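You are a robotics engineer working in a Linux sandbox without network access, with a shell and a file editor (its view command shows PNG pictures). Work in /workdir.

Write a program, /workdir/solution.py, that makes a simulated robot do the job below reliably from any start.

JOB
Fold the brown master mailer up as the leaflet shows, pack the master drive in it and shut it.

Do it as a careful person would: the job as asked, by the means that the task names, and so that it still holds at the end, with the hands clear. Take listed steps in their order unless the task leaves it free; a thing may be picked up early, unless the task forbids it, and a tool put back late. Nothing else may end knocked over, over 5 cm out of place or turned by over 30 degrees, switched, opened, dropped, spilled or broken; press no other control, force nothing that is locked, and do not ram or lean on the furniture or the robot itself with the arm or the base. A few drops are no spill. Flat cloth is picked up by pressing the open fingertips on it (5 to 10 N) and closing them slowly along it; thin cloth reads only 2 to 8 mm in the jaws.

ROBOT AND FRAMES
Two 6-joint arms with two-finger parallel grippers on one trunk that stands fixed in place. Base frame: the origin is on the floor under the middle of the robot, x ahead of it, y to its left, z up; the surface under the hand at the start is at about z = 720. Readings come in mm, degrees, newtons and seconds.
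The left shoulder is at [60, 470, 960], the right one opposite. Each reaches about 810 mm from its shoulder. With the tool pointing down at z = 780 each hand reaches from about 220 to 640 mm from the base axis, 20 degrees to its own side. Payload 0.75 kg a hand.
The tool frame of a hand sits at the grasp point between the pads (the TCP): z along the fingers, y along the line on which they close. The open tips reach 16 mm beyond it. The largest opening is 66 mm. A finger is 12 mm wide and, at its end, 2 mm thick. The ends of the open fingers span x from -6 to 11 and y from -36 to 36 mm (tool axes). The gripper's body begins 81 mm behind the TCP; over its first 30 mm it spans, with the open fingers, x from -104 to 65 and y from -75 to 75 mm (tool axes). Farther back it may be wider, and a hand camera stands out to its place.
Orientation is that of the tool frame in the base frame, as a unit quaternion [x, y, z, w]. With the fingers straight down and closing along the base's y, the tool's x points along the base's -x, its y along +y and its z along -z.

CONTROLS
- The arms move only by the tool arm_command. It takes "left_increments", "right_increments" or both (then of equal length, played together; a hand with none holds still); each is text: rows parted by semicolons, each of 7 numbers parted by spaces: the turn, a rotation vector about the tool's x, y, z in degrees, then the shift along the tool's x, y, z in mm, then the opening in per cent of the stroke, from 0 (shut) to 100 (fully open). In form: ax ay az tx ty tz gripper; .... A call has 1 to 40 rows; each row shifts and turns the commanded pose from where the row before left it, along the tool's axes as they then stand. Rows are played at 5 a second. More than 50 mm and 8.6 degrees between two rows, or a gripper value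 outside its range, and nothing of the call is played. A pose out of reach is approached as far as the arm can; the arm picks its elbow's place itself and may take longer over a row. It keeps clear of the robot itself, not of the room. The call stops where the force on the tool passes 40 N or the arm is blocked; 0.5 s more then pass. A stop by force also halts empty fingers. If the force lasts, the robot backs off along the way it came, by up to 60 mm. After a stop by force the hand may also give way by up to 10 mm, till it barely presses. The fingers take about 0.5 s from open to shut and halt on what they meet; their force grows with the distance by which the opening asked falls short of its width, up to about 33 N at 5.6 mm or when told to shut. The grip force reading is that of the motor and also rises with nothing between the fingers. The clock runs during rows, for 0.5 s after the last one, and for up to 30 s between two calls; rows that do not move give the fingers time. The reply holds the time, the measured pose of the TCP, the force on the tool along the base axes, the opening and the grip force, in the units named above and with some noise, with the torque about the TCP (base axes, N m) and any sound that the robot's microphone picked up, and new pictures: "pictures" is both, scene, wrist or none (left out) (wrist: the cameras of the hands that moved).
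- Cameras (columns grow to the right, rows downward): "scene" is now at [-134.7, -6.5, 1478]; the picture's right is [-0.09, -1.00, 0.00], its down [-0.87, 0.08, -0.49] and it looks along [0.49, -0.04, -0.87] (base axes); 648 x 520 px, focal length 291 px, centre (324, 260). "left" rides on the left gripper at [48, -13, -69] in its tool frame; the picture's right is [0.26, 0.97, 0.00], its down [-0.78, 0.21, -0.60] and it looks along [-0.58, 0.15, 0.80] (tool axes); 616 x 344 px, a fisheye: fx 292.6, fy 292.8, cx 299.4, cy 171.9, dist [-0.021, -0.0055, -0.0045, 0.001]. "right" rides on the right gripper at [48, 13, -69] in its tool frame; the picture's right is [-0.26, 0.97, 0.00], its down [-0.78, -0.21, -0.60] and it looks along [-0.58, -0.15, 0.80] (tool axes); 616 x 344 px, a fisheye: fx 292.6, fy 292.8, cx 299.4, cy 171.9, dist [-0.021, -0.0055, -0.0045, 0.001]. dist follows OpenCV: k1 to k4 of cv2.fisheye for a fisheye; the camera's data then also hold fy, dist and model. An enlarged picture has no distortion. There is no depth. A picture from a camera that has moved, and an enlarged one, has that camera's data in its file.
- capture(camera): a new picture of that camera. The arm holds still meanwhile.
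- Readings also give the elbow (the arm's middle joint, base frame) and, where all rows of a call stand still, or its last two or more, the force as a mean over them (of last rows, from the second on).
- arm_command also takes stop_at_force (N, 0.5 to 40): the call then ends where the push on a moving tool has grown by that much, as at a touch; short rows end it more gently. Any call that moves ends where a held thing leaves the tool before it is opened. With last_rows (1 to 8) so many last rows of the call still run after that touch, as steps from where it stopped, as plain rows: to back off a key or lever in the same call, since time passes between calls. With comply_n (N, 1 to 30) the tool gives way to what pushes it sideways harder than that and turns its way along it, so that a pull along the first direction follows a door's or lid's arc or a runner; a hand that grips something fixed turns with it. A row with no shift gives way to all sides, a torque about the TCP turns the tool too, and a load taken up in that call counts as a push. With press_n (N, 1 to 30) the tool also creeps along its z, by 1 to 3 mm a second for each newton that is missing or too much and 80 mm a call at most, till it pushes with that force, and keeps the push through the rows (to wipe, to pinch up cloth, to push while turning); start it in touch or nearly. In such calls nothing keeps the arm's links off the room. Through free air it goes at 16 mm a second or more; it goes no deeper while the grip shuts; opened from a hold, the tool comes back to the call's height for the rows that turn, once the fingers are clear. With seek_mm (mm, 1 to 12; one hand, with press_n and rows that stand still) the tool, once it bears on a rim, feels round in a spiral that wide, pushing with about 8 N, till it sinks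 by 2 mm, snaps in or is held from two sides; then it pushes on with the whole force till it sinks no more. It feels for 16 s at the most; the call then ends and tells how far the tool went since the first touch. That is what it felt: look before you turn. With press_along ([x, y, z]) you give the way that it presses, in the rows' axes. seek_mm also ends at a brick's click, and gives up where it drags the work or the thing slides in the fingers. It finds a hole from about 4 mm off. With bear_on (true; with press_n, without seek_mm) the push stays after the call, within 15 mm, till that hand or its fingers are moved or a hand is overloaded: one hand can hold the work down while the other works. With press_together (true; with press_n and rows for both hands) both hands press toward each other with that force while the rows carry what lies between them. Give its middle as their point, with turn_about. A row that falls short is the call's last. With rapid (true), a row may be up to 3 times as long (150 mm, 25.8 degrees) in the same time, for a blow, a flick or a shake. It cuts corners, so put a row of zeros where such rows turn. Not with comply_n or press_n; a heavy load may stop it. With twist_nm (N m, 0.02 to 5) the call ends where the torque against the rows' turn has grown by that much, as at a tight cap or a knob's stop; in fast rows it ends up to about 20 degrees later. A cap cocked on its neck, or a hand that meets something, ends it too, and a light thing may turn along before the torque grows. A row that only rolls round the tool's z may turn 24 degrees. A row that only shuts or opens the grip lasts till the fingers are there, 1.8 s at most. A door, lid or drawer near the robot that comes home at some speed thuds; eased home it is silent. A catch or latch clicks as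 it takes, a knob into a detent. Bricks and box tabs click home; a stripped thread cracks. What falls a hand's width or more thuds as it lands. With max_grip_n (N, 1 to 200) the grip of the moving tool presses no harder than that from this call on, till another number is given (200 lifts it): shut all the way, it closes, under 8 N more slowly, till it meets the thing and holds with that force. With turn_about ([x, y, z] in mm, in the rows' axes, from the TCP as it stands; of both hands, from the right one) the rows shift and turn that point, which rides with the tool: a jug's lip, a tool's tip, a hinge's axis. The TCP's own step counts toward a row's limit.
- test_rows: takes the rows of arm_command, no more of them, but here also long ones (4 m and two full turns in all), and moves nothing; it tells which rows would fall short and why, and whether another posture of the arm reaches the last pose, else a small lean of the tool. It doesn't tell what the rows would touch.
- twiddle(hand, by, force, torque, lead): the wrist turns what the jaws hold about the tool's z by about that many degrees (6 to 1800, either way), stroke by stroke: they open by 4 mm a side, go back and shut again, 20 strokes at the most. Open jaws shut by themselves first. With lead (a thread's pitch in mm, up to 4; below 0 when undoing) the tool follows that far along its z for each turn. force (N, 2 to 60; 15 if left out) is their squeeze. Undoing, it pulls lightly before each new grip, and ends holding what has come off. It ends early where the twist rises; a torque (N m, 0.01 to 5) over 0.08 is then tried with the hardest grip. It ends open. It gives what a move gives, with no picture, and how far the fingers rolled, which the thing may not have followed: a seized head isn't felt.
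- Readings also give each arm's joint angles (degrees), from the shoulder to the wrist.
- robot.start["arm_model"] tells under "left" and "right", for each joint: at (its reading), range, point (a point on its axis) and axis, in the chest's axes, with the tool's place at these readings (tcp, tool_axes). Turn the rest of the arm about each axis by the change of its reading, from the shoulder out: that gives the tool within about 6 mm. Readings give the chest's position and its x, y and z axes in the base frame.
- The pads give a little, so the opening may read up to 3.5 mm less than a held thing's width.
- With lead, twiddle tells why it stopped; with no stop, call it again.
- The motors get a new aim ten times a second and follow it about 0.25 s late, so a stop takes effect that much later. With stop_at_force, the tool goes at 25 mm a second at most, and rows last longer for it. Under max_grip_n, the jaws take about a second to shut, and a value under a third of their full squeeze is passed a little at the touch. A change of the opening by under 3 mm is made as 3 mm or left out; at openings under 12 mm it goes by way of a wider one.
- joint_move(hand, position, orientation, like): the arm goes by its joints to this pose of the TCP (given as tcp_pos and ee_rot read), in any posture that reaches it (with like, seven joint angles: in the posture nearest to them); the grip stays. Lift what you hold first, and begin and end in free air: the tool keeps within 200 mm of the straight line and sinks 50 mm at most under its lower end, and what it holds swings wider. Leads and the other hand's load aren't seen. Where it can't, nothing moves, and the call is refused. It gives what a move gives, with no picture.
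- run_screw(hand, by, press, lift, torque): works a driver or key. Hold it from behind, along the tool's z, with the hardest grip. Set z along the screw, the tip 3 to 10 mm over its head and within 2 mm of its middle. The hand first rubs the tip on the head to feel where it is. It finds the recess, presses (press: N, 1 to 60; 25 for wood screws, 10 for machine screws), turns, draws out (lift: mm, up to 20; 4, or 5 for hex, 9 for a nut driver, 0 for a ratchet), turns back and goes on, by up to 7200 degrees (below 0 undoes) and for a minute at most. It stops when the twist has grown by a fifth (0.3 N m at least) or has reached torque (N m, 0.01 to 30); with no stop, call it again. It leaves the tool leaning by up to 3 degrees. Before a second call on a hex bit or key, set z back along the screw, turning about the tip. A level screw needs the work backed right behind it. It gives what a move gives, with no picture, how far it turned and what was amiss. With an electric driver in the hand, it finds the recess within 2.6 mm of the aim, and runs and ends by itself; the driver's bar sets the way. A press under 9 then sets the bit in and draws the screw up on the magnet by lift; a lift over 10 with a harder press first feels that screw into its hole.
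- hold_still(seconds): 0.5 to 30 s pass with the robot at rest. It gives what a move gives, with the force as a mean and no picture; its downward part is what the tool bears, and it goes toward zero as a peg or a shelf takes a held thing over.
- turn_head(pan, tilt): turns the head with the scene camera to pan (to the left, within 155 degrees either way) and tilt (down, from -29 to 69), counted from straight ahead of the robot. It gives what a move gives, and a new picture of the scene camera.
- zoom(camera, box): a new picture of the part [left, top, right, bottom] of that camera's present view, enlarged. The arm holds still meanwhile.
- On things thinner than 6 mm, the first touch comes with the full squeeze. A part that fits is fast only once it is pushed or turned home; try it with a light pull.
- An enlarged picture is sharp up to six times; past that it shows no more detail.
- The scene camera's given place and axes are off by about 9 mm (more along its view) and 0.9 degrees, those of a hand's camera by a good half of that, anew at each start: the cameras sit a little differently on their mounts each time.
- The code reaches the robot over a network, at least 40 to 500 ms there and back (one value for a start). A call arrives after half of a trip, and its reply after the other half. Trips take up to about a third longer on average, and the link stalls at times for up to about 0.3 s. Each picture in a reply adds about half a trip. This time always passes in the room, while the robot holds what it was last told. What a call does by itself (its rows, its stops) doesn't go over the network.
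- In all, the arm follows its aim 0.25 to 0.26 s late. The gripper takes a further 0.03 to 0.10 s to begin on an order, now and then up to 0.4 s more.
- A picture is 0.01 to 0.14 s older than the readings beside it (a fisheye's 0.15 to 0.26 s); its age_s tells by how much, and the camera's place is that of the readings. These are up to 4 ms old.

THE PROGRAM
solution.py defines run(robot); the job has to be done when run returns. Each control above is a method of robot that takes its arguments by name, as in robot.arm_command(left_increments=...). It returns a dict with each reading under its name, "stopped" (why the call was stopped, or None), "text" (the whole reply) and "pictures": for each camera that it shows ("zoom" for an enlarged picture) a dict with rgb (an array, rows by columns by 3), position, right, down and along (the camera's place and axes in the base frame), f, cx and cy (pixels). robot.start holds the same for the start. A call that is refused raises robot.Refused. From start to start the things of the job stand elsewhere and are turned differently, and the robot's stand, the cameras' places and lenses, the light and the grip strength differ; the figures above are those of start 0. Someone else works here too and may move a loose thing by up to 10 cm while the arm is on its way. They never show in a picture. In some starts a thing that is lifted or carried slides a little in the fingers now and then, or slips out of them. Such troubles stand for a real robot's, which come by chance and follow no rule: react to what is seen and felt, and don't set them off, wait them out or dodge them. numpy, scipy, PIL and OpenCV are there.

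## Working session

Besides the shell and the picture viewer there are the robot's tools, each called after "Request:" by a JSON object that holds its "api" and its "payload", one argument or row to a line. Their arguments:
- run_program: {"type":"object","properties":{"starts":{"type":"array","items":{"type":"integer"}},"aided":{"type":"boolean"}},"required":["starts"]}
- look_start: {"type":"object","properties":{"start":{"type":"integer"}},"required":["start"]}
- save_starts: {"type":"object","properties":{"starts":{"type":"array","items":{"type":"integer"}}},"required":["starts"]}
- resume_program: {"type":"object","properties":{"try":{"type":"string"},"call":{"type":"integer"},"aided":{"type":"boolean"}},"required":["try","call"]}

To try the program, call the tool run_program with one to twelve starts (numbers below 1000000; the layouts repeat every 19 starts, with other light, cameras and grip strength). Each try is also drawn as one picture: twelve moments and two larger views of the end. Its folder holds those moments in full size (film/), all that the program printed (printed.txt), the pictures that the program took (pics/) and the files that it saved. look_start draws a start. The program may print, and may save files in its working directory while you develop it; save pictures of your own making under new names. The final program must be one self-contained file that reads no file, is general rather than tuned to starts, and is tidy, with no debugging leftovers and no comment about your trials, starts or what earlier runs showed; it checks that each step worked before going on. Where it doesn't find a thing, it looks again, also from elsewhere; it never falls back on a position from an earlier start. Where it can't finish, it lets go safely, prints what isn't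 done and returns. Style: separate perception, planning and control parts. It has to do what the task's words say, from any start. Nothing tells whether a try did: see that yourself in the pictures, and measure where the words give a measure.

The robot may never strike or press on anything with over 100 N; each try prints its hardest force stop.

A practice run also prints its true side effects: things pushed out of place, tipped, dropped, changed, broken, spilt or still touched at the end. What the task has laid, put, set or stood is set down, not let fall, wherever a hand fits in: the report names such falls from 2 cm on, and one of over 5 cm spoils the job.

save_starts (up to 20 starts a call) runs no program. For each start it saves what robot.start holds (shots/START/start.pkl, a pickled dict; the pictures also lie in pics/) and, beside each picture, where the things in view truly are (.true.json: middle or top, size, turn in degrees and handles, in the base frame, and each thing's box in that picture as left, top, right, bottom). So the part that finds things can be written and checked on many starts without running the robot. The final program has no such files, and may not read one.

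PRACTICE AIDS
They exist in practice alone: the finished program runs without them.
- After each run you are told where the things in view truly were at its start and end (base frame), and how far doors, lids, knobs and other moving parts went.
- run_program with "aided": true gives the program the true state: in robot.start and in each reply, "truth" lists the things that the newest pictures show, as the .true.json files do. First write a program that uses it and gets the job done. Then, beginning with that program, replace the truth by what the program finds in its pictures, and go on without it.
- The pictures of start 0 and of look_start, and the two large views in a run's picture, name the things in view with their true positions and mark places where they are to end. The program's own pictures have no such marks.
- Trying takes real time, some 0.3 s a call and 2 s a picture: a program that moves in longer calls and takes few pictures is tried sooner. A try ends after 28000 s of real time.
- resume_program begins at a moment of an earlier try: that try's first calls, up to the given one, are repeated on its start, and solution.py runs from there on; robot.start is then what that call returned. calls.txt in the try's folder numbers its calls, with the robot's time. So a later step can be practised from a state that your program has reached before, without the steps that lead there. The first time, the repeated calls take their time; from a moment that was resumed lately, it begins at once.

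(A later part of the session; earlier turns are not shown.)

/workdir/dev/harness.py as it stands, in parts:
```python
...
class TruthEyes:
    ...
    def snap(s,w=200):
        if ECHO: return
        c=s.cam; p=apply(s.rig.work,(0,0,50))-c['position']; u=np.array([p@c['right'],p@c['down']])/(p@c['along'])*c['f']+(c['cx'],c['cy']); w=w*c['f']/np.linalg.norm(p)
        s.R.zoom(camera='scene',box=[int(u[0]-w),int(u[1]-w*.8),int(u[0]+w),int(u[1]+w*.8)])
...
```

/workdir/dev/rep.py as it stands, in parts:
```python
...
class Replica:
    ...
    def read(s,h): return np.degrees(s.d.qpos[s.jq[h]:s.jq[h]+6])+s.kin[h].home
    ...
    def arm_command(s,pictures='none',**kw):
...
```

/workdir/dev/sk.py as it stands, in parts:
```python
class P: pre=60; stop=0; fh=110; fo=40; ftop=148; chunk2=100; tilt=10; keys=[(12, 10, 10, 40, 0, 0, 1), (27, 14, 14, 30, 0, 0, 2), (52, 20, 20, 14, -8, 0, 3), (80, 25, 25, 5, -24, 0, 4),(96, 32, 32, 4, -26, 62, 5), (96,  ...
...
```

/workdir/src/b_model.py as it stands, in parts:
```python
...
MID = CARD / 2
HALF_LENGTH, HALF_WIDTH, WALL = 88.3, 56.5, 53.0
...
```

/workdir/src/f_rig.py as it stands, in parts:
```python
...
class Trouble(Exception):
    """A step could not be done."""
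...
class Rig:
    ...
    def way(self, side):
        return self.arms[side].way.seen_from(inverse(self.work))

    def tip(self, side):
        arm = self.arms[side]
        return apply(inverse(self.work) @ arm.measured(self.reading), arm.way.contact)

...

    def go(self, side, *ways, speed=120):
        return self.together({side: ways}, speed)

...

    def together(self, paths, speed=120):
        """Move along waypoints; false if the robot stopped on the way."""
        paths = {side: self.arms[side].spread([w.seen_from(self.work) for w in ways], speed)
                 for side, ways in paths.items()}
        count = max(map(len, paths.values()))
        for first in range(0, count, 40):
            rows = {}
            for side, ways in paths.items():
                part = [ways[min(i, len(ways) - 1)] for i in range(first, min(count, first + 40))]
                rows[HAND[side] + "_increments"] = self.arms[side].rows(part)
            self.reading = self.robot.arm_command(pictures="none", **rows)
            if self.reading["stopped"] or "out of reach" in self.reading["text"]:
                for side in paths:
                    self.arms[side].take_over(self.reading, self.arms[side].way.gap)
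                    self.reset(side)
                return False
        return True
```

```bash
cd /workdir; cat dev/sk.py; cat dev/harness.py dev/mk.sh
```

```text
class P: pre=60; stop=0; fh=110; fo=40; ftop=148; chunk2=100; tilt=10; keys=[(12, 10, 10, 40, 0, 0, 1), (27, 14, 14, 30, 0, 0, 2), (52, 20, 20, 14, -8, 0, 3), (80, 25, 25, 5, -24, 0, 4),(96, 32, 32, 4, -26, 62, 5), (96, 48, 48, 5, -26, 62, 7), (90, 65, 65, 8, -26, 46, 7)]; counter=.6; chunk=100; v=142; psi=18; twist=0; hold=(76,-97); hb=-16; roll=0; lid=8; top=155
class Job:
    def __init__(self, robot):
        self.rig = Rig(robot); robot.rig = self.rig
        self.eyes = TruthEyes(self.rig)
        for side in HAND:
            self.rig.reset(side)

    def hold(self, side, u, v, force=18, out=40, back=0, roll=90, via=()):
        rig = self.rig
        spot = way(side, (u, v, 3.5), out, back, roll)
        rig.go(side, *via, spot.but(by=(0, 0, 18)))
        rig.go(side, spot, spot.but(force=(0, 0, -force)), speed=30)

    def unhold(self, side, *ways):
        here = self.rig.way(side)
        self.rig.go(side, here.but(), here.but(by=(0, 0, 5)), here.but(by=(0, 0, 20)), *ways)

    def pry(self, side, edge, outward, radius, push, top=54, length=0, **lean):
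        """Lift a flat flap: a fingertip on the table presses against its edge and takes it up by friction."""
        rig = self.rig
        edge, outward, up = np.array([*edge, 0.0]), np.array([*outward, 0.0]), np.array([0, 0, 1.0])
        def at(away, z, force=(0, 0, 0)):
            return way(side, edge + away * outward + z * up, gap=STROKE, force=force, finger=outward[:2], **lean)
        def stroke(top, inset):
            path = [at(-inset, floor, -2 * outward - 4 * up), at(-inset, floor, -0.6 * push * outward - 3 * up), at(-inset, floor, -push * outward - up)]
            for a in steps(2, top, 4):
                r = radius - inset - np.interp(a, (28, 60), (0, 8))
                along, across = outward * cosd(a) + up * sind(a), up * cosd(a) - outward * sind(a)
                force = -(np.interp(a, (32, 60), (push, 5)) if length else np.interp(a, (10, 36, 60), (push, 6, 3))) * along + (np.interp(a, (0, 12, 30), (.3, 1.1, 1.9)) * length / radius if length else np.interp(a, (0, 40), (0, 130 / radius))) * across
                path.append(at(r * cosd(a) - radius, floor + r * sind(a), force))
            return path
        rig.go(side, at(5, 60), at(5, 15))
        rig.go(side, at(5, 0), at(5, -1, -5 * up), speed=25)
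        floor = rig.tip(side)[2]
        holder = rig.way(-side)
        first = stroke(32, 0.5)
        line = holder.tip - edge; line[2] = 0
        aside = line / -(line @ outward) + outward
        for path in (first + [first[-1].but(), at(3, 16), at(5, floor + 2)], stroke(top, 2)):
            path = rig.spread(side, path, 18)
            if length:
                path = [w.but(force=w.force - (w.force @ outward) * aside) for w in path]
            counter = [holder.but(force=holder.force - (.7 if length else .6) * w.force * (1, 1, 0)) for w in path]
            for i in range(0,len(path),P.chunk):
                rig.together({side: path[i:i+P.chunk], -side: counter[i:i+P.chunk]})
        return floor

    def back_wall(self):
        rig, eyes = self.rig, self.eyes
        eyes.look()
        rig.swing({LEFT: way(LEFT, (-125, 176, 100), 20, -10, gap=STROKE, finger=(-1, 0)), RIGHT: way(RIGHT, (58, 170, 100), 40, -15, 90)})
        self.hold(RIGHT, 58, 170, 19, back=-15)
        eyes.look(False)
        self.pry(LEFT, (-WING_EDGE, 176), (-1, 0), 42.5, 14, out=20)
        assert rig.robot.A['wing', LEFT] > 20
        under = lambda u, z, out=54: way(LEFT, (u, P.v, z), out, 10, 180, STROKE, (-1, 0))
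        rig.go(LEFT, way(LEFT, (-130, 176, 25), 20, gap=STROKE, finger=(-1, 0)), way(LEFT, (-140, 176, 60), 20, gap=STROKE),
               way(LEFT, (-150, 170, 60), 25, 0, -90, STROKE), under(-140, 40, 40), under(-130, 12), speed=120)
        self.unhold(RIGHT)
        self.hold(RIGHT, 62, -30, 16, out=42, back=-10)
        eyes.look(False)
        rig.go(LEFT, under(-122, 3), under(-96, 3), speed=40)
        def wing(back, bend, lid=None, force=0, gap=0, twist=0):
            lid = min(10, back / 3) if lid is None else lid
            pose = panel_pose(("wing", LEFT), {"back": back, "lid": lid, ("wing", LEFT): bend})
            pinch = Way(frame(np.array([[0, 0, 1], [-1, 0, 0], [0, -1, 0.]]), (-88, P.v, MID)) @ turn((0, 1, 0), P.psi) @ turn((0, 0, 1), 180 + twist), gap, force=(0, 0, force))
            return pinch.seen_from(pose)
        rig.go(LEFT, *[rig.way(LEFT).towards(wing(4, 38, 3), s) for s in steps(.125, 1, .125)], wing(4, 38, 3), wing(4, 38, 3))
        bend = lambda a: np.interp(a, (0, 50, 90, 140), (38, 30, 0, -38))
        rig.go(LEFT, *[wing(a, bend(a), force=2) for a in steps(8, 85, 7)], *[wing(a, bend(a), 0) for a in steps(80, 50, 10)], speed=70)
        self.unhold(RIGHT)
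        eyes.look(False)
        goal = on_table(384, rig.work[1, 3], -90)
        held, aside = rig.way(LEFT), rig.way(RIGHT)
        rig.work = goal
        rig.together({LEFT: [held], RIGHT: [aside]}, speed=40)
        eyes.look(False)
        self.hold(RIGHT, *P.hold, 24, out=42, back=P.hb, roll=P.roll)
        rig.go(LEFT, *[wing(a, bend(a), P.lid, force=3.5, twist=P.twist) for a in steps(60, P.top, 7)], speed=70)
        rig.wait(8)
        eyes.snap()
        rig.go(LEFT, *[wing(a, bend(a), 0) for a in steps(P.top, 92, 10)], *[wing(92, 0, -a, force=a / 9) for a in steps(0, 42, 7)],
               wing(86, 0, -8), speed=70)
        self.unhold(RIGHT)
        eyes.look(False)
        self.hold(RIGHT, 70, -72, 20, out=40, back=-16, roll=0)
        def tipped(a, pull=0):
            tip = turn((1, 0, 0), a, np.array([0, -HALF_WIDTH, MID]))
            return wing(86 - a / 6, 0, -8).but(force=(0, 0, pull)).seen_from(tip)
        rig.go(LEFT, *[tipped(a, 3) for a in steps(0, P.pre, 6)], speed=60)
        rig.wait(2)
        eyes.snap()
        rig.go(LEFT, *[tipped(a) for a in steps(P.pre, 22, 8)], speed=80)
        rig.go(LEFT, tipped(22).but(gap=40), tipped(22).but(gap=40, back=50))
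        here = rig.way(RIGHT)
        rig.go(RIGHT, here.but(), here.but(by=(0, 0, 14)), speed=12)
        rig.go(RIGHT, here.but(by=(10, 0, 50)), way(RIGHT, (135, -60, 70), 40, -10, 0))
        eyes.look()

    def front_wall(self):
        rig, eyes = self.rig, self.eyes
        lean = dict(out=5, back=-14, roll=-80)
        self.hold(RIGHT, P.fh, 9, 20, out=P.fo, back=0, roll=0)
        eyes.look(False)
        rig.swing({LEFT: way(LEFT, (-100, -50, 130), 10, -10, -80, STROKE)})
        rig.go(LEFT, way(LEFT, (64, -80, 110), gap=STROKE, **lean), speed=200)
        def push(a, r, force=0):
            pose = panel_pose("front", {"front": a})
            lean.update(back=np.interp(a, (60, 130), (-14, -22)), out=np.interp(a, (56, 110), (5, 10)), finger=(0, -1))
            return way(LEFT, apply(pose, (64, -HALF_WIDTH - r, -1)), gap=np.interp(a, (90, 150), (STROKE, 46)), force=(pose[:3, 2] + (.4 * pose[1, 2], 0, 0)) * force, **lean)
        low = way(LEFT, (64, -120, 5), gap=STROKE, finger=(0, -1), **lean)
        rig.go(LEFT, low.but(by=(0, 0, 70)), low)
        rig.go(LEFT, *[push(a, np.interp(a, (8, 40, 80), (49, 44, 38)), np.interp(a, (8, 30, 120, 150), (0, 4, 6, 10))) for a in steps(8, P.ftop, 8)], speed=40)
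        rig.wait(8)
        eyes.snap()
        rig.go(LEFT, *[push(a, 38, max(0, (a - 90) / 9)) for a in steps(145, 75, 10)], push(75, 38).but(by=(0, -5, 60)), speed=60)
        self.unhold(RIGHT)
        assert [x for x in rig.reading['truth'] if x['name'] == 'brown master mailer'][0]['tilt'] < 2
        eyes.look()

    def park(self, side):
        return way(side, (side * 190, -30, 130), 30, 0, 0)

    def grab(self, side):
        """Hold the box by its front wall."""
        rig = self.rig
        at = lambda z, gap, force=0: way(side, (side * 40, -HALF_WIDTH, z), 25, 0, -90, gap, force=(0, 0, -force))
        rig.swing({side: at(110, 40).but(by=(side * 50, -10, 0)), -side: self.park(-side)})
        rig.go(side, at(75, 40), at(34, 40), at(34, 0), at(34, 0), at(34, 0, 5), speed=80)
        self.eyes.look(False)

    def let_go(self, side):
        here = self.rig.way(side)
        self.rig.go(side, here.but(), here.but(gap=36), here.but(gap=36), here.but(by=(0, 0, 50), gap=36), here.but(by=(side * 50, -10, 80), gap=36))

    def ear(self, side, end):
        """end: -1 for the front ear, 1 for the back one."""
        rig = self.rig
        def at(a, z=26, r=37):
            radial, normal = np.array([side * cosd(a), -end * sind(a)]), np.array([-side * sind(a), -end * cosd(a)])
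            u, v = (side * EAR_HINGE, end * HALF_WIDTH) + r * radial - (MID + np.hypot(2 * sind(a), 6 * cosd(a))) * normal
            return way(side, (u, v, z), 50, np.interp(a, (90, 165), (0, 16)) if end < 0 else -np.interp(a, (0, 55, 165), (0, 14, 16)))
        rig.go(side, at(-42, 75, 45), at(-42, 26, 42), speed=150)
        last = at(168).but(force=(0, 3 * end, 0))
        rig.go(side, *[at(a) for a in steps(-25, 160, 10)], last, last, last, speed=70)
        rig.go(side, *[at(a) for a in steps(160, 70, 15)], at(70, 70, 45), speed=120)

    def straighten(self, side):
        rig = self.rig
        def at(back, u=96):
            spot = panel_point("lid", {"back": back, "lid": rig.robot.A['lid']}, side * u, 165, -14)
            return way(side, spot, 55, 0, 0)
        rig.go(side, at(85, 160), at(62, 150), at(62), speed=150)
        rig.go(side, at(80), at(95), speed=50)
        rig.go(side, at(80), at(80, 170), speed=150)

    def side_wall(self, side):
        rig, eyes = self.rig, self.eyes
        def at(o, t, i, out, back, gap, force=0, r=31):
            pose = panel_pose(("inner", side), {("outer", side): o, ("top", side): t, ("inner", side): i})
            tip = apply(pose, (side * (INNER_HINGE + r), -8, -1))
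            if o + t + i < 95:
                tip = apply(pose, (side * SIDE_EDGE, -8, 0)) - (0, 0, 49 - r)
            return way(side, tip, out, back, 0, gap, (-side, 0), pose[:3, 2] * force)
        held = rig.way(-side)
        tilt = lambda a: held.but(by=(0, 0, a / 3)).seen_from(turn((0, -side, 0), a, np.array([-side * HALF_LENGTH, 0, 0])))
        low = lambda u, z: way(side, (side * u, -8, z), 40)
        rig.go(side, low(SIDE_EDGE + 12, 70), low(SIDE_EDGE + 12, 9))
        rig.go(-side, tilt(0), tilt(P.tilt), speed=30)
        rig.go(side, low(SIDE_EDGE - 18, 9), speed=60)
        rig.together({-side: rig.spread(-side, [tilt(0), held], 12), side: rig.spread(side, [low(SIDE_EDGE - 20, 16)], 8)})
        keys = np.array(P.keys)
        path = rig.spread(side, [at(*[np.interp(s, range(len(keys)), col) for col in keys.T]) for s in steps(0, len(keys) - 1, .25)], 45)
        for i in range(0,len(path),P.chunk2):
            rig.go(side, *path[i:i+P.chunk2])
        eyes.snap()
        close = []
        for a in steps(65, 90, 5):
            inner = at(90, a, a, 0, 0, 0).tip
            out = np.interp(a, (65, 90), (8, 0))
            gap = (HALF_LENGTH + MID - side * inner[0] - 1) / cosd(out)
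            close.append(at(90, a, a, out, -26, gap))
        rig.go(side, *close, speed=20)
        last = way(side, (side * (HALF_LENGTH - 3.5), -8, 26), 0, -26, 0, 0)
        rig.go(side, last, last, last)
        eyes.snap()
        rig.go(side, last.but(gap=30), last.but(gap=30), last.but(gap=30, back=60))
        eyes.look()

    def body(self):
        self.grab(RIGHT)
        self.ear(LEFT, -1); self.ear(LEFT, 1)
        self.eyes.look()
        self.let_go(RIGHT)
        self.grab(LEFT)
        self.ear(RIGHT, -1); self.ear(RIGHT, 1)
        self.eyes.look()
        self.straighten(RIGHT)
        self.side_wall(RIGHT)
        self.let_go(LEFT)
        self.grab(RIGHT)
        self.side_wall(LEFT)
        self.let_go(RIGHT)
# ---- development harness: logging, truth-based eyes, record/resume ----
import sys, pickle, time, glob
np.set_printoptions(precision=1,suppress=True,linewidth=220)
_TN={'front':'front wall','back':'back wall','lid':'lid','tuck':'tuck flap','front ear':'front ear','back ear':'back ear','outer':'outer wall','top':'wall top','inner':'inner wall','wing':'lid wing'}
_AB={'front':'F','back':'B','lid':'lid','tuck':'tuck','front ear':'fe','back ear':'be','outer':'o','top':'t','inner':'i','wing':'w'}
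def _tn(n): return 'brown master mailer '+(_TN[n] if isinstance(n,str) else HAND[n[1]]+' '+_TN[n[0]])
def ab(n): return _AB[n] if isinstance(n,str) else HAND[n[1]][0]+_AB[n[0]]
def true_angles(r):
    T={x['name']:x for x in r.get('truth',[])}
    return {n:T[_tn(n)]['now'] for n in PANELS if n!='base' and _tn(n) in T}
def true_drive(r):
    for x in r.get('truth',[]):
        if x['name']=='master drive': return x
def true_pose(r,known={}):
    T={x['name']:x for x in r.get('truth',[])}; A={**known,**true_angles(r)}; P=[];Q=[]; b=T.get('brown master mailer')
    if b: P.append((0,0)); Q.append(b['centre'][:2])
    for n,(par,p,_,_) in PANELS.items():
        if par is None or _tn(n) not in T or n[0]=='wing': continue
        q=par; ok=True
        while q!='base': ok&=q in A; q=PANELS[q][0]
        if ok: P.append(panel_point(par,A,p[0],{'back ear':83.5,'front ear':-83.5}.get(n[0],p[1]),MID)[:2]); Q.append(T[_tn(n)]['pivot'][:2])
    if len(P)<2 and not b: return None
    P=np.array(P,float);Q=np.array(Q,float); p=P-P.mean(0); q=Q-Q.mean(0); y=np.radians(b['yaw']) if b else 0; w=3e3 if b else 0
    yaw=np.degrees(np.arctan2((p[:,0]*q[:,1]-p[:,1]*q[:,0]).sum()+w*np.sin(y),(p*q).sum()+w*np.cos(y)))
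    return on_table(*(Q.mean(0)-turn((0,0,1),yaw)[:2,:2]@P.mean(0)),yaw)
OUT=[]; FINE=False; ECHO=False; T00=time.time(); RESUME=None
def say(*a):
    OUT.append(' '.join(str(x) for x in a))
    if ECHO: print(OUT[-1])
    else: open('out.txt','w').write('\n'.join(OUT)+'\n')
class Rec:
    def __init__(s,robot):
        s._r=robot; s.Refused=robot.Refused; s._old=[]; s.rig=None; s.A={}; s.shown={}; s.P=None; s.ptxt=''
        if RESUME and not ECHO: s._old=pickle.load(open(glob.glob('/workdir/runs/'+RESUME[0]+'*/rec.pkl')[0],'rb'))[:RESUME[1]+1]
        s.start=s._old[0][2] if s._old else robot.start; s._log=[('start',{},s.start)]
    def note(s,i,name,kw,r):
        f=sys._getframe(2)
        while f.f_code.co_name in ('go','swing','together','wait','look','picture','<lambda>'): f=f.f_back
        s.A.update(true_angles(r)); P=true_pose(r,s.A); s.P=s.P if P is None else P; t='%d %.0f %s'%(i,r.get('time',0),f.f_code.co_name if name=='arm_command' else name[:4])
        if s.P is not None:
            b=[x for x in r.get('truth',[]) if x['name']=='brown master mailer']
            p=' (%.0f %.0f %.0f%s)'%(s.P[0,3],s.P[1,3],yaw_of(s.P),' t%g'%b[0]['tilt'] if b and b[0]['tilt'] else '')
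            if p!=s.ptxt: t+=p; s.ptxt=p
        for n,a in s.A.items():
            if abs(a-s.shown.get(n,0))>=1.5: t+=' %s=%.0f'%(ab(n),a); s.shown[n]=a
        for sd,h in HAND.items():
            if s.rig and h+'_increments' in kw:
                arm=s.rig.arms[sd]; M=arm.measured(r); I=inverse(s.rig.work if s.P is None else s.P); v=lambda x:' '.join(('%.1f' if FINE else '%.0f')%(a+1e-9) for a in x).replace('-0 ','0 ')
                t+=' |%s %s e %s F %s o%.0f'%(h[0],v(apply(I@M,arm.way.contact)),v(I[:3,:3]@(apply(M,arm.way.contact)-arm.way.tip)),v(-I[:3,:3]@r[h+'_wrist_force']),r[h+'_opening'])
        x=' '.join(l for l in r.get('text','').split('\n') if not l.startswith(('left_','right_','chest','head','time','left joints allow','right joints allow','stops so far','taken')))
        say(t,'' if 'of its own' in x else x[:200])
    def __getattr__(s,name):
        def f(**kw):
            i=len(s._log)
            if i<len(s._old):
                assert s._old[i][0]==name,(i,name,s._old[i][0]); r=s._old[i][2]
                if s._old[i][1]!=kw: say('!! differs',i)
            else:
                try: r=getattr(s._r,name)(**kw)
                except s.Refused as e: r=dict(refused=str(e))
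            s._log.append((name,kw,r))
            if 'refused' in r: say('REFUSED',r['refused']); raise s.Refused(r['refused'])
            s.note(i,name,kw,r); return r
        return f
class TruthEyes:
    def __init__(s,rig): s.rig=rig; s.R=rig.robot; s.angles={}; s.n=0
    def look(s,pic=True):
        r=s.R.capture(camera='scene') if pic else s.R._log[-1][2]
        if pic: s.cam=r['pictures']['scene']
        s.angles=dict(s.R.A); s.rig.work=s.R.P; d=true_drive(r)
        if d: s.drive=on_table(*d['centre'][:2],d['yaw'])
    def snap(s,w=200):
        if ECHO: return
        c=s.cam; p=apply(s.rig.work,(0,0,50))-c['position']; u=np.array([p@c['right'],p@c['down']])/(p@c['along'])*c['f']+(c['cx'],c['cy']); w=w*c['f']/np.linalg.norm(p)
        s.R.zoom(camera='scene',box=[int(u[0]-w),int(u[1]-w*.8),int(u[0]+w),int(u[1]+w*.8)])
def run(robot):
    R=Rec(robot)
    try: main(R)
    except (Trouble,AssertionError) as e: say('TROUBLE',e)
    finally:
        if not ECHO: pickle.dump(R._log,open('rec.pkl','wb'))
#!/bin/bash
# mk.sh "body of main" [try call]
cd /workdir
{ cat src/a_math.py src/b_model.py src/c_arm.py src/e_plan.py src/f_rig.py dev/harness.py dev/sk.py
echo; echo "def main(R):"; echo "    J=Job(R); $1"
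[ -n "$2" ] && echo "RESUME=('$2',$3)"; } > solution.py
python3 -m py_compile solution.py
```

```bash
cd /workdir; cat dev/rep.py dev/lo.py dev/mon.py dev/sh.sh; sed -n 66,100p runs/031_start12/out.txt
```

```text
# local replica of robot + blank (design aid)
import mujoco, pickle, json, sys, os
for _f in ('a_math','b_model','c_arm'): exec(open('/workdir/src/%s.py'%_f).read())
from scipy.spatial import ConvexHull
def pname(n): return n if isinstance(n,str) else ('l ' if n[1]<0 else 'r ')+n[0]
TN={'front':'front wall','back':'back wall','lid':'lid','tuck':'tuck flap','front ear':'front ear','back ear':'back ear','outer':'outer wall','top':'wall top','inner':'inner wall','wing':'lid wing'}
def tname(n): return 'brown master mailer '+(TN[n] if isinstance(n,str) else HAND[n[1]]+' '+TN[n[0]])
def S(v): return ' '.join('%.6f'%x for x in np.ravel(v))
def quat(R): q=Rotation.from_matrix(R).as_quat(); return S([q[3],*q[:3]])
LEN={'front':170,'back':170,'lid':154,'tuck':143,'front ear':48,'back ear':48,'outer':116,'top':109,'inner':109,'wing':100}
class Refused(Exception): pass
class Replica:
    Refused=Refused
    def __init__(s,start=12,pose=None,drive=None,ang={},seed=0,err=0.,kcrease=2.8e-5,mucard=.5):
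        st=pickle.load(open('/workdir/shots/%d/start.pkl'%start,'rb')); tr={x['name']:x for x in json.load(open('/workdir/shots/%d/pics/000_scene.true.json'%start))['things']}
        s.rng=np.random.default_rng(seed); b=tr['brown master mailer']; d=tr['master drive']
        pose=pose or (*b['centre'][:2],b['yaw']); drive=drive or (*d['centre'][:2],d['yaw'])
        s.kin={h:Kinematics(st['arm_model'][h],np.array([0,0,960.])) for h in ('left','right')}
        meshes=[]; 
        def mesh(V): meshes.append('<mesh name="m%d" vertex="%s"/>'%(len(meshes),S(np.array(V)/1000))); return 'm%d'%(len(meshes)-1)
        def body(n):
            par,p,o,out=PANELS[n]; out=np.array(out,float); k=n if isinstance(n,str) else n[0]
            parts=[out]
            if k=='inner': parts=[out[np.abs(out[:,0])<199]]
            if 'ear' in k: out[:,1]=np.sign(out[:,1])*np.maximum(np.abs(out[:,1]),62.5)
            if k=='front': parts=[out[(out[:,0]>9)],out[out[:,0]<-9],np.array([(-10,-56.5),(10,-56.5),(10,-100),(-10,-100)])]; parts[0]=np.r_[parts[0],[[10,-56.5]]]; parts[1]=np.r_[parts[1],[[-10,-56.5]]]
            x='<body name="%s"'%pname(n)+(' pos="%s" quat="%s"><freejoint name="box"/>'%(S([pose[0]/1e3,pose[1]/1e3,.72]),quat(turn((0,0,1),pose[2])[:3,:3])) if par is None else
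               '><joint name="%s" pos="%s" axis="%s" armature="4e-5" damping=".004" stiffness="%f" frictionloss="%f" solreffriction=".004 1" solimpfriction=".999 .9999 .001"/>'%(pname(n),S([p[0]/1e3,p[1]/1e3,.0015]),S([o[1],-o[0],0]),kcrease*LEN[k]*57.3,kcrease*LEN[k]*7.5))
            for i,P in enumerate(parts): x+='<geom name="%s#%d" type="mesh" mesh="%s" density="170" friction="%f .002 .0001" rgba=".75 .55 .33 1"/>'%(pname(n),i,mesh([(*q,z) for q in P for z in (0,3)]),mucard)
            return x+''.join(body(c) for c in PANELS if PANELS[c][0]==n)+'</body>'
        def box(nm,x,y,z,c='.25 .25 .28'): return '<geom name="%s" type="box" pos="%s" size="%s" rgba="%s 1" mass=".05" friction=".6 .002 .0001"/>'%(nm,S([np.mean(a)/1e3 for a in (x,y,z)]),S([abs(a[1]-a[0])/2e3 for a in (x,y,z)]),c)
        arms='';act=''; s.mount={}
        for h,K in s.kin.items():
            x=''
            for j in range(6):
                x+='<body name="%s%d" gravcomp="1"><joint name="%s%d" pos="%s" axis="%s" armature="%f" damping="%f" solreffriction=".004 1" solimpfriction=".98 .99 .001" frictionloss=".1"/><inertial pos="%s" mass=".3" diaginertia=".001 .001 .001"/>'%(h,j,h,j,S(K.points[j]/1e3),S(K.axes[j]),[.1,.3,.2,.03,.03,.02][j],STIFFNESS[j]*57.3e-3*.09,S(K.points[j]/1e3))
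                if j in(1,2,4): x+='<geom name="%s link%d" type="capsule" fromto="%s" size="%f" rgba=".3 .3 .35 1"/>'%(h,j,S([K.points[j]/1e3,(K.points[{1:2,2:4}[j]] if j<4 else (K.points[4]+K.points[5])/2)/1e3]),.028)
                act+='<position name="%s%d" joint="%s%d" kp="%f"/>'%(h,j,h,j,STIFFNESS[j]*57.3e-3)
            E=frame(spin(err*s.rng.normal(0,1,3)*[.6,.6,3]),err*s.rng.normal(0,1,3)*[1.2,1.2,.8]); s.mount[h]=E; T=K.tool@E
            x+='<body name="%s tool" gravcomp="1" pos="%s" quat="%s">'%(h,S(T[:3,3]/1e3),quat(T[:3,:3]))
            x+=box(h+' rail',(-25,25),(-75,75),(-100,-75))+box(h+' motor',(-25,25),(-28,28),(-140,-100))+box(h+' d405',(-113,-60),(-22,22),(-142,-98),'.6 .6 .65')+box(h+' mount',(-60,-25),(-18,18),(-130,-100))+box(h+' cam',(25,65),(-22,22),(-93,-70),'.2 .3 .6')
            for g in (1,-1):
                x+='<body name="%s f%d" gravcomp="1"><joint name="%s f%d" type="slide" axis="0 %d 0" range="0 .033" armature=".5" damping="60"/>'%(h,g,h,g,g)
                sec=[(16,-2,10,0,2),(0,-6,13,0,9),(-50,-24,33,5.5,29),(-75,-24,33,8,30)]
                for i in range(3): x+='<geom name="%s finger%d_%d" type="mesh" mesh="%s" mass=".02" friction="1 .005 .0001" condim="4" rgba=".15 .15 .15 1"/>'%(h,g,i,mesh([(a,g*b,z) for z,x0,x1,y0,y1 in sec[i:i+2] for a in (x0,x1) for b in (y0,y1)]))
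                x+='</body>'
            act+='<position name="%s g" joint="%s f1" kp="24000" forcerange="-66 66"/>'%(h,h)
            arms+=x+'</body>'*7
        xml='''<mujoco><compiler angle="radian"/><option timestep=".001" integrator="implicitfast" cone="elliptic" impratio="10"/>
<default><geom solref=".004 1" solimp=".98 .999 .0005"/></default><asset>%s</asset><worldbody>
<geom name="table" type="plane" pos="0 0 .72" size="1 1 .1" friction=".5 .002 .0001" rgba=".45 .6 .45 1"/>%s%s%s%s
<body name="drive" pos="%s" quat="%s"><freejoint name="drive"/><geom name="drive" type="box" size=".048 .027 .0105" mass=".12" friction=".5 .002 .0001" rgba="1 .45 .1 1"/></body></worldbody>
<contact>%s</contact><equality>%s</equality><actuator>%s</actuator></mujoco>'''
        card=body('base')
        xml=xml%(''.join(meshes),box('platform',(-100,178),(-380,380),(760,833),'.5 .5 .5'),box('leaflet',(625,630),(-500,500),(720,960),'.9 .9 .85'),card,arms,S([drive[0]/1e3,drive[1]/1e3,.7306]),quat(turn((0,0,1),drive[2])[:3,:3]),
            ''.join('<exclude body1="%s f1" body2="%s f-1"/><exclude body1="%s4" body2="%s tool"/><exclude body1="%s2" body2="%s4"/>'%((h,)*6) for h in s.kin),''.join('<joint joint1="%s f1" joint2="%s f-1" solref=".004 1"/>'%(h,h) for h in s.kin),act)
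        m=s.m=mujoco.MjModel.from_xml_string(xml); d=s.d=mujoco.MjData(m)
        s.cr=[n for n in PANELS if n!='base']; s.cq=np.array([m.joint(pname(n)).qposadr[0] for n in s.cr]); s.cj=np.array([m.joint(pname(n)).id for n in s.cr]); s.a0=np.array([ang.get(n,0.) for n in s.cr],float); d.qpos[s.cq]=np.radians(s.a0)
        s.jq={h:m.joint(h+'0').qposadr[0] for h in s.kin}; s.jd={h:m.joint(h+'0').dofadr[0] for h in s.kin}; s.ja={h:m.actuator(h+'0').id for h in s.kin}
        s.cmd={h:K.tool.copy() for h,K in s.kin.items()}; s.q={h:K.home.copy() for h,K in s.kin.items()}; s.g={h:66. for h in s.kin}; s.gs=dict(s.g); s.latched=set(); s.events=[]; s.touch={}; s.old={}; s.peak=0
        for h in s.kin: d.qpos[s.jq[h]+6:s.jq[h]+8]=.033; s.aim(h,s.q[h]); s.fric(h)
        s.owner=[m.geom(i).name.split(' ')[0] if m.geom(i).name.split(' ')[0] in s.kin else None for i in range(m.ngeom)]
        s.film=[]; s.wait(.3); s.start=s.reply(); s.start['arm_model']=st['arm_model']; s.start['pictures']=st['pictures']
    def aim(s,h,q): s.d.ctrl[s.ja[h]:s.ja[h]+6]=np.radians(q-s.kin[h].home)
    def fric(s,h):
        sag,band=s.kin[h].droop(s.q[h]); i=s.jd[h]; s.d.qfrc_applied[i:i+6]=sag*STIFFNESS/1e3; s.m.dof_frictionloss[i:i+6]=band*STIFFNESS/1e3
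    def tick(s):
        d=s.d
        for h in s.kin: s.gs[h]+=np.clip(s.g[h]-s.gs[h],-2.6,2.6); d.ctrl[s.ja[h]+6]=(s.gs[h] if s.gs[h]>0 else -3)/2e3
        a=np.degrees(d.qpos[s.cq]); e=a-s.a0; y=np.where(e*s.a0>=0,17+.626*np.abs(s.a0),17+.2*np.abs(s.a0)); ov=np.abs(e)-y
        s.a0+=np.sign(e)*(np.maximum(ov,0)*.02/4.5/1.626+np.maximum(ov-9,0)/1.626*.3)
        sp=s.a0.copy()
        for sd_ in (LEFT,RIGHT):
            ii=[s.cr.index((k,sd_)) for k in ('outer','top','inner')]
            if sd_ not in s.latched and abs(a[ii[0]]-90)<8 and abs(a[ii].sum()-270)<4: s.latched.add(sd_); s.events.append('click'); s.m.jnt_stiffness[s.cj[ii]]=3
            if sd_ in s.latched: sp[ii]=90
        s.m.qpos_spring[s.cq]=np.radians(sp); mujoco.mj_step(s.m,d,20)
    def forces(s):
        F={h:np.zeros(3) for h in s.kin}; f=np.zeros(6); d=s.d
        for i in range(d.ncon):
            c=d.contact[i]; o=s.owner[c.geom1],s.owner[c.geom2]
            if not(o[0] or o[1]): continue
            mujoco.mj_contactForce(s.m,d,i,f); w=c.frame.reshape(3,3).T@f[:3]
            if o[0]: F[o[0]]-=w
            if o[1]: F[o[1]]+=w
            if f[0]>.3:
                n=[s.m.geom(g).name.split('#')[0] for g in (c.geom1,c.geom2)]; n=[x.replace('left ','L.').replace('right ','R.').replace('finger1_','f+').replace('finger-1_','f-') for x in n]
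                n=[x[:-1] if x[2:4] in('f+','f-') else x for x in n]; k='/'.join(n if o[0] else n[::-1]); s.touch[k]=max(s.touch.get(k,0),f[0])
        return F
    def wait(s,t):
        for i in range(int(t/.02)): s.tick()
    def read(s,h): return np.degrees(s.d.qpos[s.jq[h]:s.jq[h]+6])+s.kin[h].home
    def bpose(s,n): b=s.d.body(n); return frame(b.xmat.reshape(3,3),b.xpos*1e3)
    def truth(s):
        T=s.bpose('base'); out=[dict(name='brown master mailer',centre=list(apply(T,[0,0,1.5])),yaw=round(yaw_of(T),1),tilt=round(np.degrees(np.arccos(min(1,T[2,2])))))]
        D=s.bpose('drive'); out.append(dict(name='master drive',centre=list(D[:3,3]),yaw=yaw_of(D),tilt=round(np.degrees(np.arccos(min(1,D[2,2]))))))
        for n,i in zip(s.cr,s.cq):
            p=PANELS[n][1]; v={'back ear':83.5,'front ear':-83.5}.get(n[0],p[1])
            out.append(dict(name=tname(n),now=np.degrees(s.d.qpos[i]),pivot=list(apply(s.bpose(pname(n)),[p[0],v,1.5]))))
        return out
    def reply(s,stopped=None):
        F=s.forces(); r=dict(stopped=stopped,time=s.d.time,truth=s.truth(),pictures={},text=' '.join(s.events+([stopped] if stopped else [])+['%s:%.0f'%kv for kv in s.touch.items() if kv[0] not in s.old or kv[1]>s.old[kv[0]]*1.4+2])); s.events=[]; s.old=s.touch; s.touch={}
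        r['chest position']=[0,0,960.]
        for h,K in s.kin.items():
            q=s.read(h); T=K.chain(q)[0]
            r.update({h+'_tcp_pos':list(T[:3,3]),h+'_ee_rot':list(Rotation.from_matrix(T[:3,:3]).as_quat()),h+'_wrist_force':list(F[h]),h+'_opening':s.d.qpos[s.jq[h]+6]*2e3,h+'_joint angles':list(np.insert(q,2,0))})
        s.film.append(s.d.qpos.copy()); return r
    def follow(s,Q,G,dt=.2):
        n=int(round(dt/.02)); F0=s.forces()
        for i in range(len(next(iter(Q.values())))):
            for h in Q:
                if G: s.g[h]=G[h][i]
            for k in range(n):
                for h in Q: s.aim(h,s.q[h]+(Q[h][i]-s.q[h])*(k+1)/n)
                s.tick()
                if k%3==2:
                    F=s.forces(); f=max(np.linalg.norm(F[h]) for h in Q); s.peak=max(s.peak,f)
                    if f>40:
                        for h in Q: s.q[h]=s.read(h); s.cmd[h]=s.kin[h].chain(s.q[h])[0]; s.aim(h,s.q[h])
                        s.wait(.5); return s.reply('force')
            for h in Q: s.q[h]=Q[h][i]; s.fric(h)
        s.wait(.7); return s.reply()
    def arm_command(s,pictures='none',**kw):
        Q={};G={}
        for h,K in s.kin.items():
            if h+'_increments' not in kw: continue
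            rows=np.array([[float(x) for x in r.split()] for r in kw[h+'_increments'].split(';')]); q=s.q[h]; Q[h]=[]; G[h]=rows[:,6]*.66
            if len(rows)>40 or np.linalg.norm(rows[:,:3],axis=1).max()>8.6 or np.linalg.norm(rows[:,3:6],axis=1).max()>50: raise Refused('rows')
            for r in rows:
                s.cmd[h]=s.cmd[h]@frame(spin(r[:3]),r[3:6]); q,e=K.solve(s.cmd[h],q)
                if e>.5 or (q<K.limits[:,0]).any() or (q>K.limits[:,1]).any(): s.events.append('LIMIT %s %s'%(h,q.round()))
                q=np.clip(q,*K.limits.T); Q[h].append(q)
        return s.follow(Q,G)
    def joint_move(s,hand,position,orientation,like=None):
        T=frame(Rotation.from_quat(orientation).as_matrix(),position); K=s.kin[hand]; q,e=K.solve(T,np.array(like)[JOINTS] if like is not None else s.q[hand])
        if e>.5 or (q<K.limits[:,0]).any() or (q>K.limits[:,1]).any(): raise Refused('joint_move %s'%q.round())
        s.cmd[hand]=T; n=int(np.abs(q-s.q[hand]).max()/12)+4
        return s.follow({hand:[s.q[hand]+(q-s.q[hand])*(i+1)/n for i in range(n)]},None)
    def hold_still(s,seconds): s.wait(seconds); return s.reply()
    def capture(s,camera): r=s.reply(); r['pictures']={'scene':s.start['pictures']['scene']}; return r
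    def zoom(s,camera,box): return s.reply()
    def turn_head(s,pan,tilt): return s.capture('scene')
    def render(s,k,eye=(-260,-330,300),at=(0,0,50),f=1.25,w=440,h=330):
        d=mujoco.MjData(s.m); d.qpos[:]=s.film[k]; mujoco.mj_kinematics(s.m,d); b=d.body('base'); T=on_table(*b.xpos[:2]*1e3,yaw_of(b.xmat.reshape(3,3)))
        E=apply(T,eye); z=unit(apply(T,at)-E); x=unit(np.cross(z,[0,0,1])); y=np.cross(z,x); X,Y=np.meshgrid(np.arange(w)-w/2,np.arange(h)-h/2)
        V=z*f*w+X[...,None]*x+Y[...,None]*y; V/=np.linalg.norm(V,axis=2,keepdims=True); gid=np.zeros(w*h,np.int32); D=np.zeros(w*h); N=np.zeros(w*h*3)
        s.m.geom_group[s.m.geom('platform').id]=3; s.m.geom_group[s.m.geom('leaflet').id]=3
        mujoco.mj_multiRay(s.m,d,E/1e3,V.ravel(),np.array([1,1,1,0,0,0],np.uint8),1,-1,gid,D,N,w*h,10.)
        N=N.reshape(h,w,3); gid=gid.reshape(h,w); im=s.m.geom_rgba[gid][...,:3]*(.55+.45*np.abs(N@unit([-.5,.3,.8])))[...,None]+.05
        bid=s.m.geom_bodyid[gid]; ed=(bid!=np.roll(bid,1,0))|(bid!=np.roll(bid,1,1)); im[ed]*=.3
        im=(np.clip(im,0,1)*255).astype(np.uint8)[...,::-1].copy(); cv2.putText(im,str(k),(4,16),0,.55,(255,255,255),2); return im
    def sheet(s,ks,n=3,**kw):
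        ims=[s.render(k,**kw) for k in ks]
        while len(ims)%n: ims.append(ims[0]*0)
        cv2.imwrite('/workdir/pics/t.png',np.vstack([np.hstack(ims[i:i+n]) for i in range(0,len(ims),n)]))
# usage: python3 dev/lo.py "code"   (r = replica is made by the code)
import sys
exec(open('/workdir/dev/rep.py').read())
for _f in ('src/e_plan.py','src/f_rig.py','dev/harness.py','dev/sk.py'): exec(compile(open('/workdir/'+_f).read(),_f,'exec'))
ECHO=True
def job(*a,**k):
    global r,J
    r=Replica(*a,**k); J=Job(Rec(r)); return J
try: exec(sys.argv[1])
except Trouble as e: print('TROUBLE',e)
if len(sys.argv)>2: exec(sys.argv[2])
import sys,glob,cv2,numpy as np
d=sorted(glob.glob('/workdir/runs/'+sys.argv[1]+'*'))[-1]
fs=[f for f in sorted(glob.glob(d+'/pics/*.png')) if not f.split('/')[-1].startswith('000')]
if len(sys.argv)>2 and sys.argv[2]: fs=[f for f in fs if any(k in f.split('/')[-1] for k in sys.argv[2].split(','))]
if len(sys.argv)>3: fs=eval('fs['+sys.argv[3]+']')
n=3 if len(fs)<=9 else 4
w=520 if n==3 else 460; h=int(w*.8); ims=[]
for f in fs:
    im=cv2.imread(f); s=min(w/im.shape[1],h/im.shape[0]); im=cv2.resize(im,None,fx=s,fy=s,interpolation=cv2.INTER_AREA)
    o=np.zeros((h,w,3),np.uint8); o[:im.shape[0],:im.shape[1]]=im[:h,:w]; cv2.putText(o,f.split('/')[-1][:-4],(4,16),0,.55,(255,255,0),2); ims.append(o)
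while len(ims)%n: ims.append(ims[0]*0)
cv2.imwrite('/workdir/pics/t.png',np.vstack([np.hstack(ims[i:i+n]) for i in range(0,len(ims),n)]))
#!/bin/bash
# sh.sh run [from] [to]: the log without hand readings
sed -n "${2:-1},${3:-9999}p" /workdir/runs/$1*/out.txt | sed 's/|[lr][^|]* o[-0-9]\+//g' | awk 'NF>3' | cut -c1-170
66 0 capt 
67 222 straighten (392 107 -95) |r 94 119 88 e -2 -3 -1 F -3 3 -1 o0 
68 224 straighten (393 107 -95) B=91 |r 96 65 110 e 0 1 -0 F 3 -4 2 o0 
69 226 straighten B=88 |r 170 96 106 e 1 4 1 F 3 -3 2 o0 
70 228 side_wall |r 210 -8 10 e 1 0 1 F -1 1 -1 o0 
71 230 side_wall (394 111 -96 t10) lo=6 lt=2 li=2 |l -42 -61 43 e 0 0 -2 F -1 -3 2 o2 
72 232 side_wall |r 185 -6 9 e 2 1 -0 F -2 2 -2 o0 
73 234 side_wall (395 109 -96) lo=1 ro=14 rt=8 ri=7 |l -39 -59 32 e -1 1 -2 F 3 1 -8 o2 |r 181 -5 13 e 3 2 -3 F -2 -1 3 o0 
74 242 side_wall (394 107 -96) B=86 rfe=89 ro=87 rt=72 ri=77 |r 65 -9 28 e 8 0 -11 F 8 0 2 o47 
75 0 zoom 
76 246 side_wall (396 109 -95) rbe=90 ro=90 rt=87 |r 78 -6 31 e -3 5 8 F -7 1 -10 o17 
77 248 side_wall |r 85 -6 31 e -2 5 5 F 3 -2 2 o16 
78 0 zoom 
79 251 side_wall (393 106 -97) B=85 rbe=88 rfe=86 ro=57 rt=51 ri=46 |r 86 -31 80 e 1 1 -0 F 5 -1 2 o30 
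80 0 capt 
81 255 let_go rfe=84 ro=50 rt=47 ri=43 F=87 |l -90 -69 113 e -1 1 -1 F -1 -2 2 o36 
82 260 grab |l -188 -29 130 e 2 1 -0 F 0 2 -0 o0 |r 90 -66 110 e 0 1 -0 F 5 -2 1 o39 
83 264 grab lid=-2 ro=37 |r 42 -58 32 e 1 -2 -2 F -2 1 -6 o2 
84 266 side_wall |l -208 -7 9 e 1 1 -0 F -1 1 -2 o0 
85 268 side_wall (397 100 -98 t9) rfe=80 ro=39 |r 42 -62 44 e 0 -1 -1 F 5 -2 2 o2 
86 269 side_wall (397 98 -98 t9) |l -188 -15 7 e -2 0 -2 F 1 -2 1 o0 
87 272 side_wall (397 103 -98) B=83 lo=16 lt=9 li=8 rfe=84 F=89 |l -181 -17 13 e -2 -2 -3 F 1 0 3 o0 |r 42 -58 31 e 3 3 -3 F -7 2 -8 o2 
88 279 side_wall (396 106 -97) lbe=89 lfe=89 lo=88 lt=59 li=95 |l -61 -17 30 e -4 -6 -9 F -3 0 -2 o47 
89 0 zoom 
90 283 side_wall (397 106 -97) lo=90 lt=72 li=99 |l -72 -10 27 e 7 1 4 F 2 5 -11 o14 
91 285 side_wall (397 106 -98) lt=69 li=111 |l -80 -10 27 e 4 3 1 F -1 -3 4 o8 
92 0 zoom 
93 288 side_wall (395 109 -96) lbe=84 lfe=86 lo=50 lt=42 li=60 |l -83 -35 78 e 0 -1 -2 F -3 -3 2 o31 
94 0 capt 
95 292 let_go (395 108 -96) lfe=84 rfe=82 F=87 |r 91 -67 112 e -1 2 -2 F 4 -2 1 o36 
```

View /workdir/start0/pics/000_scene.png

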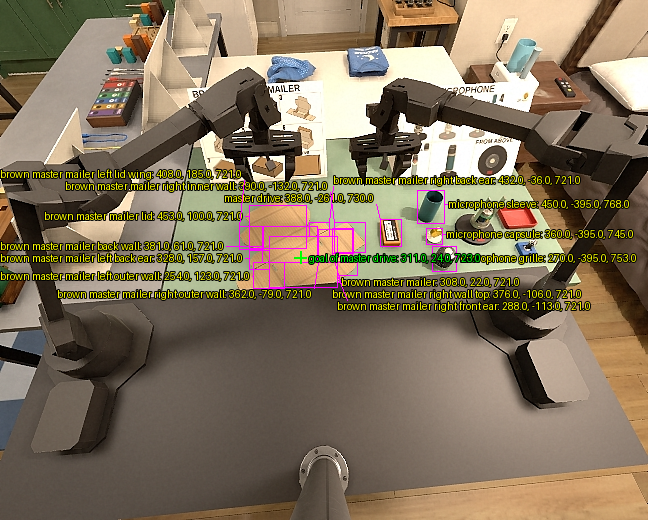

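```bash
cd /workdir; python3 - <<'E'
import re
s=open('src/f_rig.py').read()
s=s.replace('''    def go(self, side, *ways, speed=120):
        return self.together({side: ways}, speed)''','''    def go(self, side, *ways, speed=120, **options):
        return self.together({side: ways}, speed, **options)''')
s=s.replace('def together(self, paths, speed=120):','def together(self, paths, speed=120, **options):')
s=s.replace('self.robot.arm_command(pictures="none", **rows)','self.robot.arm_command(pictures="none", **rows, **options)')
open('src/f_rig.py','w').write(s)
s=open('dev/sk.py').read()
s=s.replace('''        eyes.snap()
        close = []''','''        if getattr(P,'exp',0): return P.exp(self, side, at)
        eyes.snap()
        close = []''')
open('dev/sk.py','w').write(s)
E
cat > dev/x.py <<'E'
def exp(J, side, at):
    global FINE; FINE=True
    rig=J.rig
    z=rig.tip(side)[2]+2
    def pinch(gap, z, force=0, out=0, du=0):
        return way(side, (side*(HALF_LENGTH+MID+1+du), -8, z), out, -26, 0, gap, (side,0), (0,0,-force))
    for g in (38,30,24,18,13):
        rig.go(side, pinch(g,z), pinch(g,z), speed=20)
    rig.go(side, pinch(0,z), pinch(0,z), pinch(0,z), max_grip_n=12)
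    J.eyes.snap(120)
    for f in (4,8,12,16,20):
        rig.go(side, pinch(0,z,f), pinch(0,z,f))
    rig.go(side, pinch(0,z), pinch(0,z), max_grip_n=200)
    for out in (8,-8,0):
        rig.go(side, pinch(0,z,0,out), pinch(0,z,0,out), speed=20)
    rig.go(side, pinch(20,z), pinch(20,z), pinch(20,z))
    rig.go(side, pinch(30,z), pinch(30,z), pinch(30,z))
    J.eyes.snap(120)
    raise Trouble('end')
P.exp=exp
E
sed -i 's#dev/harness.py dev/sk.py#dev/harness.py dev/sk.py dev/x.py#' dev/mk.sh
dev/mk.sh "J.back_wall(); J.front_wall(); J.body()" 031 74
```

```text
(no output)
```

Request:
{"api": "resume_program", "payload": {
  "try": "031_start12",
  "call": 74,
  "aided": true
}}

```text
start 12: the program ran to its end; ended at 272 s after 19 calls; force stops 0; side effects: master box front is still touched; master box right side is still touched; picture: runs/032_start12/film.png
truly, at the start (base frame, mm): brown master mailer middle [315.0, 104.0, 721.0], turned -88.0 degrees; master drive middle [510.0, -174.0, 730.0], turned -57.0 degrees; brown master mailer inside top [319.0, 104.0, 723.0], turned -88.0 degrees; brown master mailer right inner wall middle [322.0, -70.0, 721.0], turned to 0.0 degrees (shut 90.0, open 0.0); brown master mailer right wall top middle [321.0, -41.0, 721.0], turned to 0.0 degrees (shut 90.0, open 0.0); brown master mailer right outer wall middle [320.0, -11.0, 721.0], turned to -0.0 degrees (shut 90.0, open 0.0); brown master mailer left back ear middle [392.0, 217.0, 721.0], turned to 0.0 degrees (shut 90.0, open 0.0); brown master mailer left outer wall middle [310.0, 219.0, 721.0], turned to -0.0 degrees (shut 90.0, open 0.0); brown master mailer back wall middle [398.0, 107.0, 721.0], turned to -0.0 degrees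 (shut 90.0, open 0.0); brown master mailer left wall top middle [309.0, 249.0, 721.0], turned to 0.0 degrees (shut 90.0, open 0.0); brown master mailer right back ear middle [401.0, -2.0, 721.0], turned to 0.0 degrees (shut 90.0, open 0.0); brown master mailer right front ear middle [238.0, -9.0, 721.0], turned to -0.0 degrees (shut 90.0, open 0.0); brown master mailer left lid wing middle [477.0, 207.0, 721.0], turned to 0.0 degrees (shut 90.0, open 0.0); brown master mailer left inner wall middle [308.0, 278.0, 721.0], turned to 0.0 degrees (shut 90.0, open 0.0); brown master mailer lid middle [479.0, 110.0, 721.0], turned to -0.0 degrees (shut 90.0, open 0.0); brown master mailer left front ear middle [229.0, 210.0, 721.0], turned to -0.0 degrees (shut 90.0, open 0.0)
truly, at the end (base frame, mm): brown master mailer middle [395.0, 106.0, 721.0], turned -95.0 degrees; master drive middle [510.0, -174.0, 730.0], turned -57.0 degrees; brown master mailer inside top [399.0, 106.0, 723.0], turned -95.0 degrees; brown master mailer right inner wall middle [387.0, 26.0, 750.0], turned to 105.0 degrees (shut 90.0, open 0.0); brown master mailer right wall top middle [387.0, 22.0, 775.0], turned to 74.0 degrees (shut 90.0, open 0.0); brown master mailer right front ear middle [354.0, 25.0, 747.0], turned to 90.0 degrees (shut 90.0, open 0.0); brown master mailer right outer wall middle [386.0, 19.0, 748.0], turned to 90.4 degrees (shut 90.0, open 0.0); brown master mailer left front ear middle [370.0, 197.0, 747.0], turned to 82.7 degrees (shut 90.0, open 0.0); brown master mailer right back ear middle [419.0, 19.0, 748.0], turned to 90.0 degrees (shut 90.0, open 0.0); brown master mailer front wall middle [338.0, 112.0, 748.0], turned to 88.4 degrees (shut 90.0, open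 0.0); brown master mailer left outer wall middle [405.0, 221.0, 722.0], turned to 0.8 degrees (shut 90.0, open 0.0); brown master mailer left back ear middle [435.0, 191.0, 748.0], turned to 83.2 degrees (shut 90.0, open 0.0); brown master mailer right lid wing middle [447.0, 5.0, 831.0], turned to 1.0 degrees (shut 90.0, open 0.0); brown master mailer back wall middle [452.0, 101.0, 748.0], turned to 88.0 degrees (shut 90.0, open 0.0); brown master mailer left wall top middle [408.0, 251.0, 722.0], turned to 1.3 degrees (shut 90.0, open 0.0); brown master mailer lid middle [456.0, 101.0, 829.0], turned to -1.3 degrees (shut 90.0, open 0.0)
truly, parts that move: brown master mailer right inner wall turns from 90 (shut) to 0 (open) degrees: 0 at the start, 0 to 114.6 on the way, 105 at the end; brown master mailer right wall top turns from 90 (shut) to 0 (open) degrees: 0 at the start, -0.1 to 86.8 on the way, 74 at the end; brown master mailer right outer wall turns from 90 (shut) to 0 (open) degrees: -0 at the start, -0.1 to 90.5 on the way, 90.4 at the end; brown master mailer left back ear turns from 90 (shut) to 0 (open) degrees: 0 at the start, -29.4 to 158.3 on the way, 83.2 at the end; brown master mailer left outer wall turns from 90 (shut) to 0 (open) degrees: -0 at the start, -0 to 6 on the way, 0.8 at the end; brown master mailer back wall turns from 90 (shut) to 0 (open) degrees: -0 at the start, -0.1 to 90.8 on the way, 88 at the end; brown master mailer left wall top turns from 90 (shut) to 0 (open) degrees: 0 at the start, 0 to 2.1 on the way, 1.3 at the end; brown master mailer right back ear turns from 90 (shut) to 0 (open) degrees: 0 at the start, -13.7 to 168.3 on the way, 90 at the end
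```

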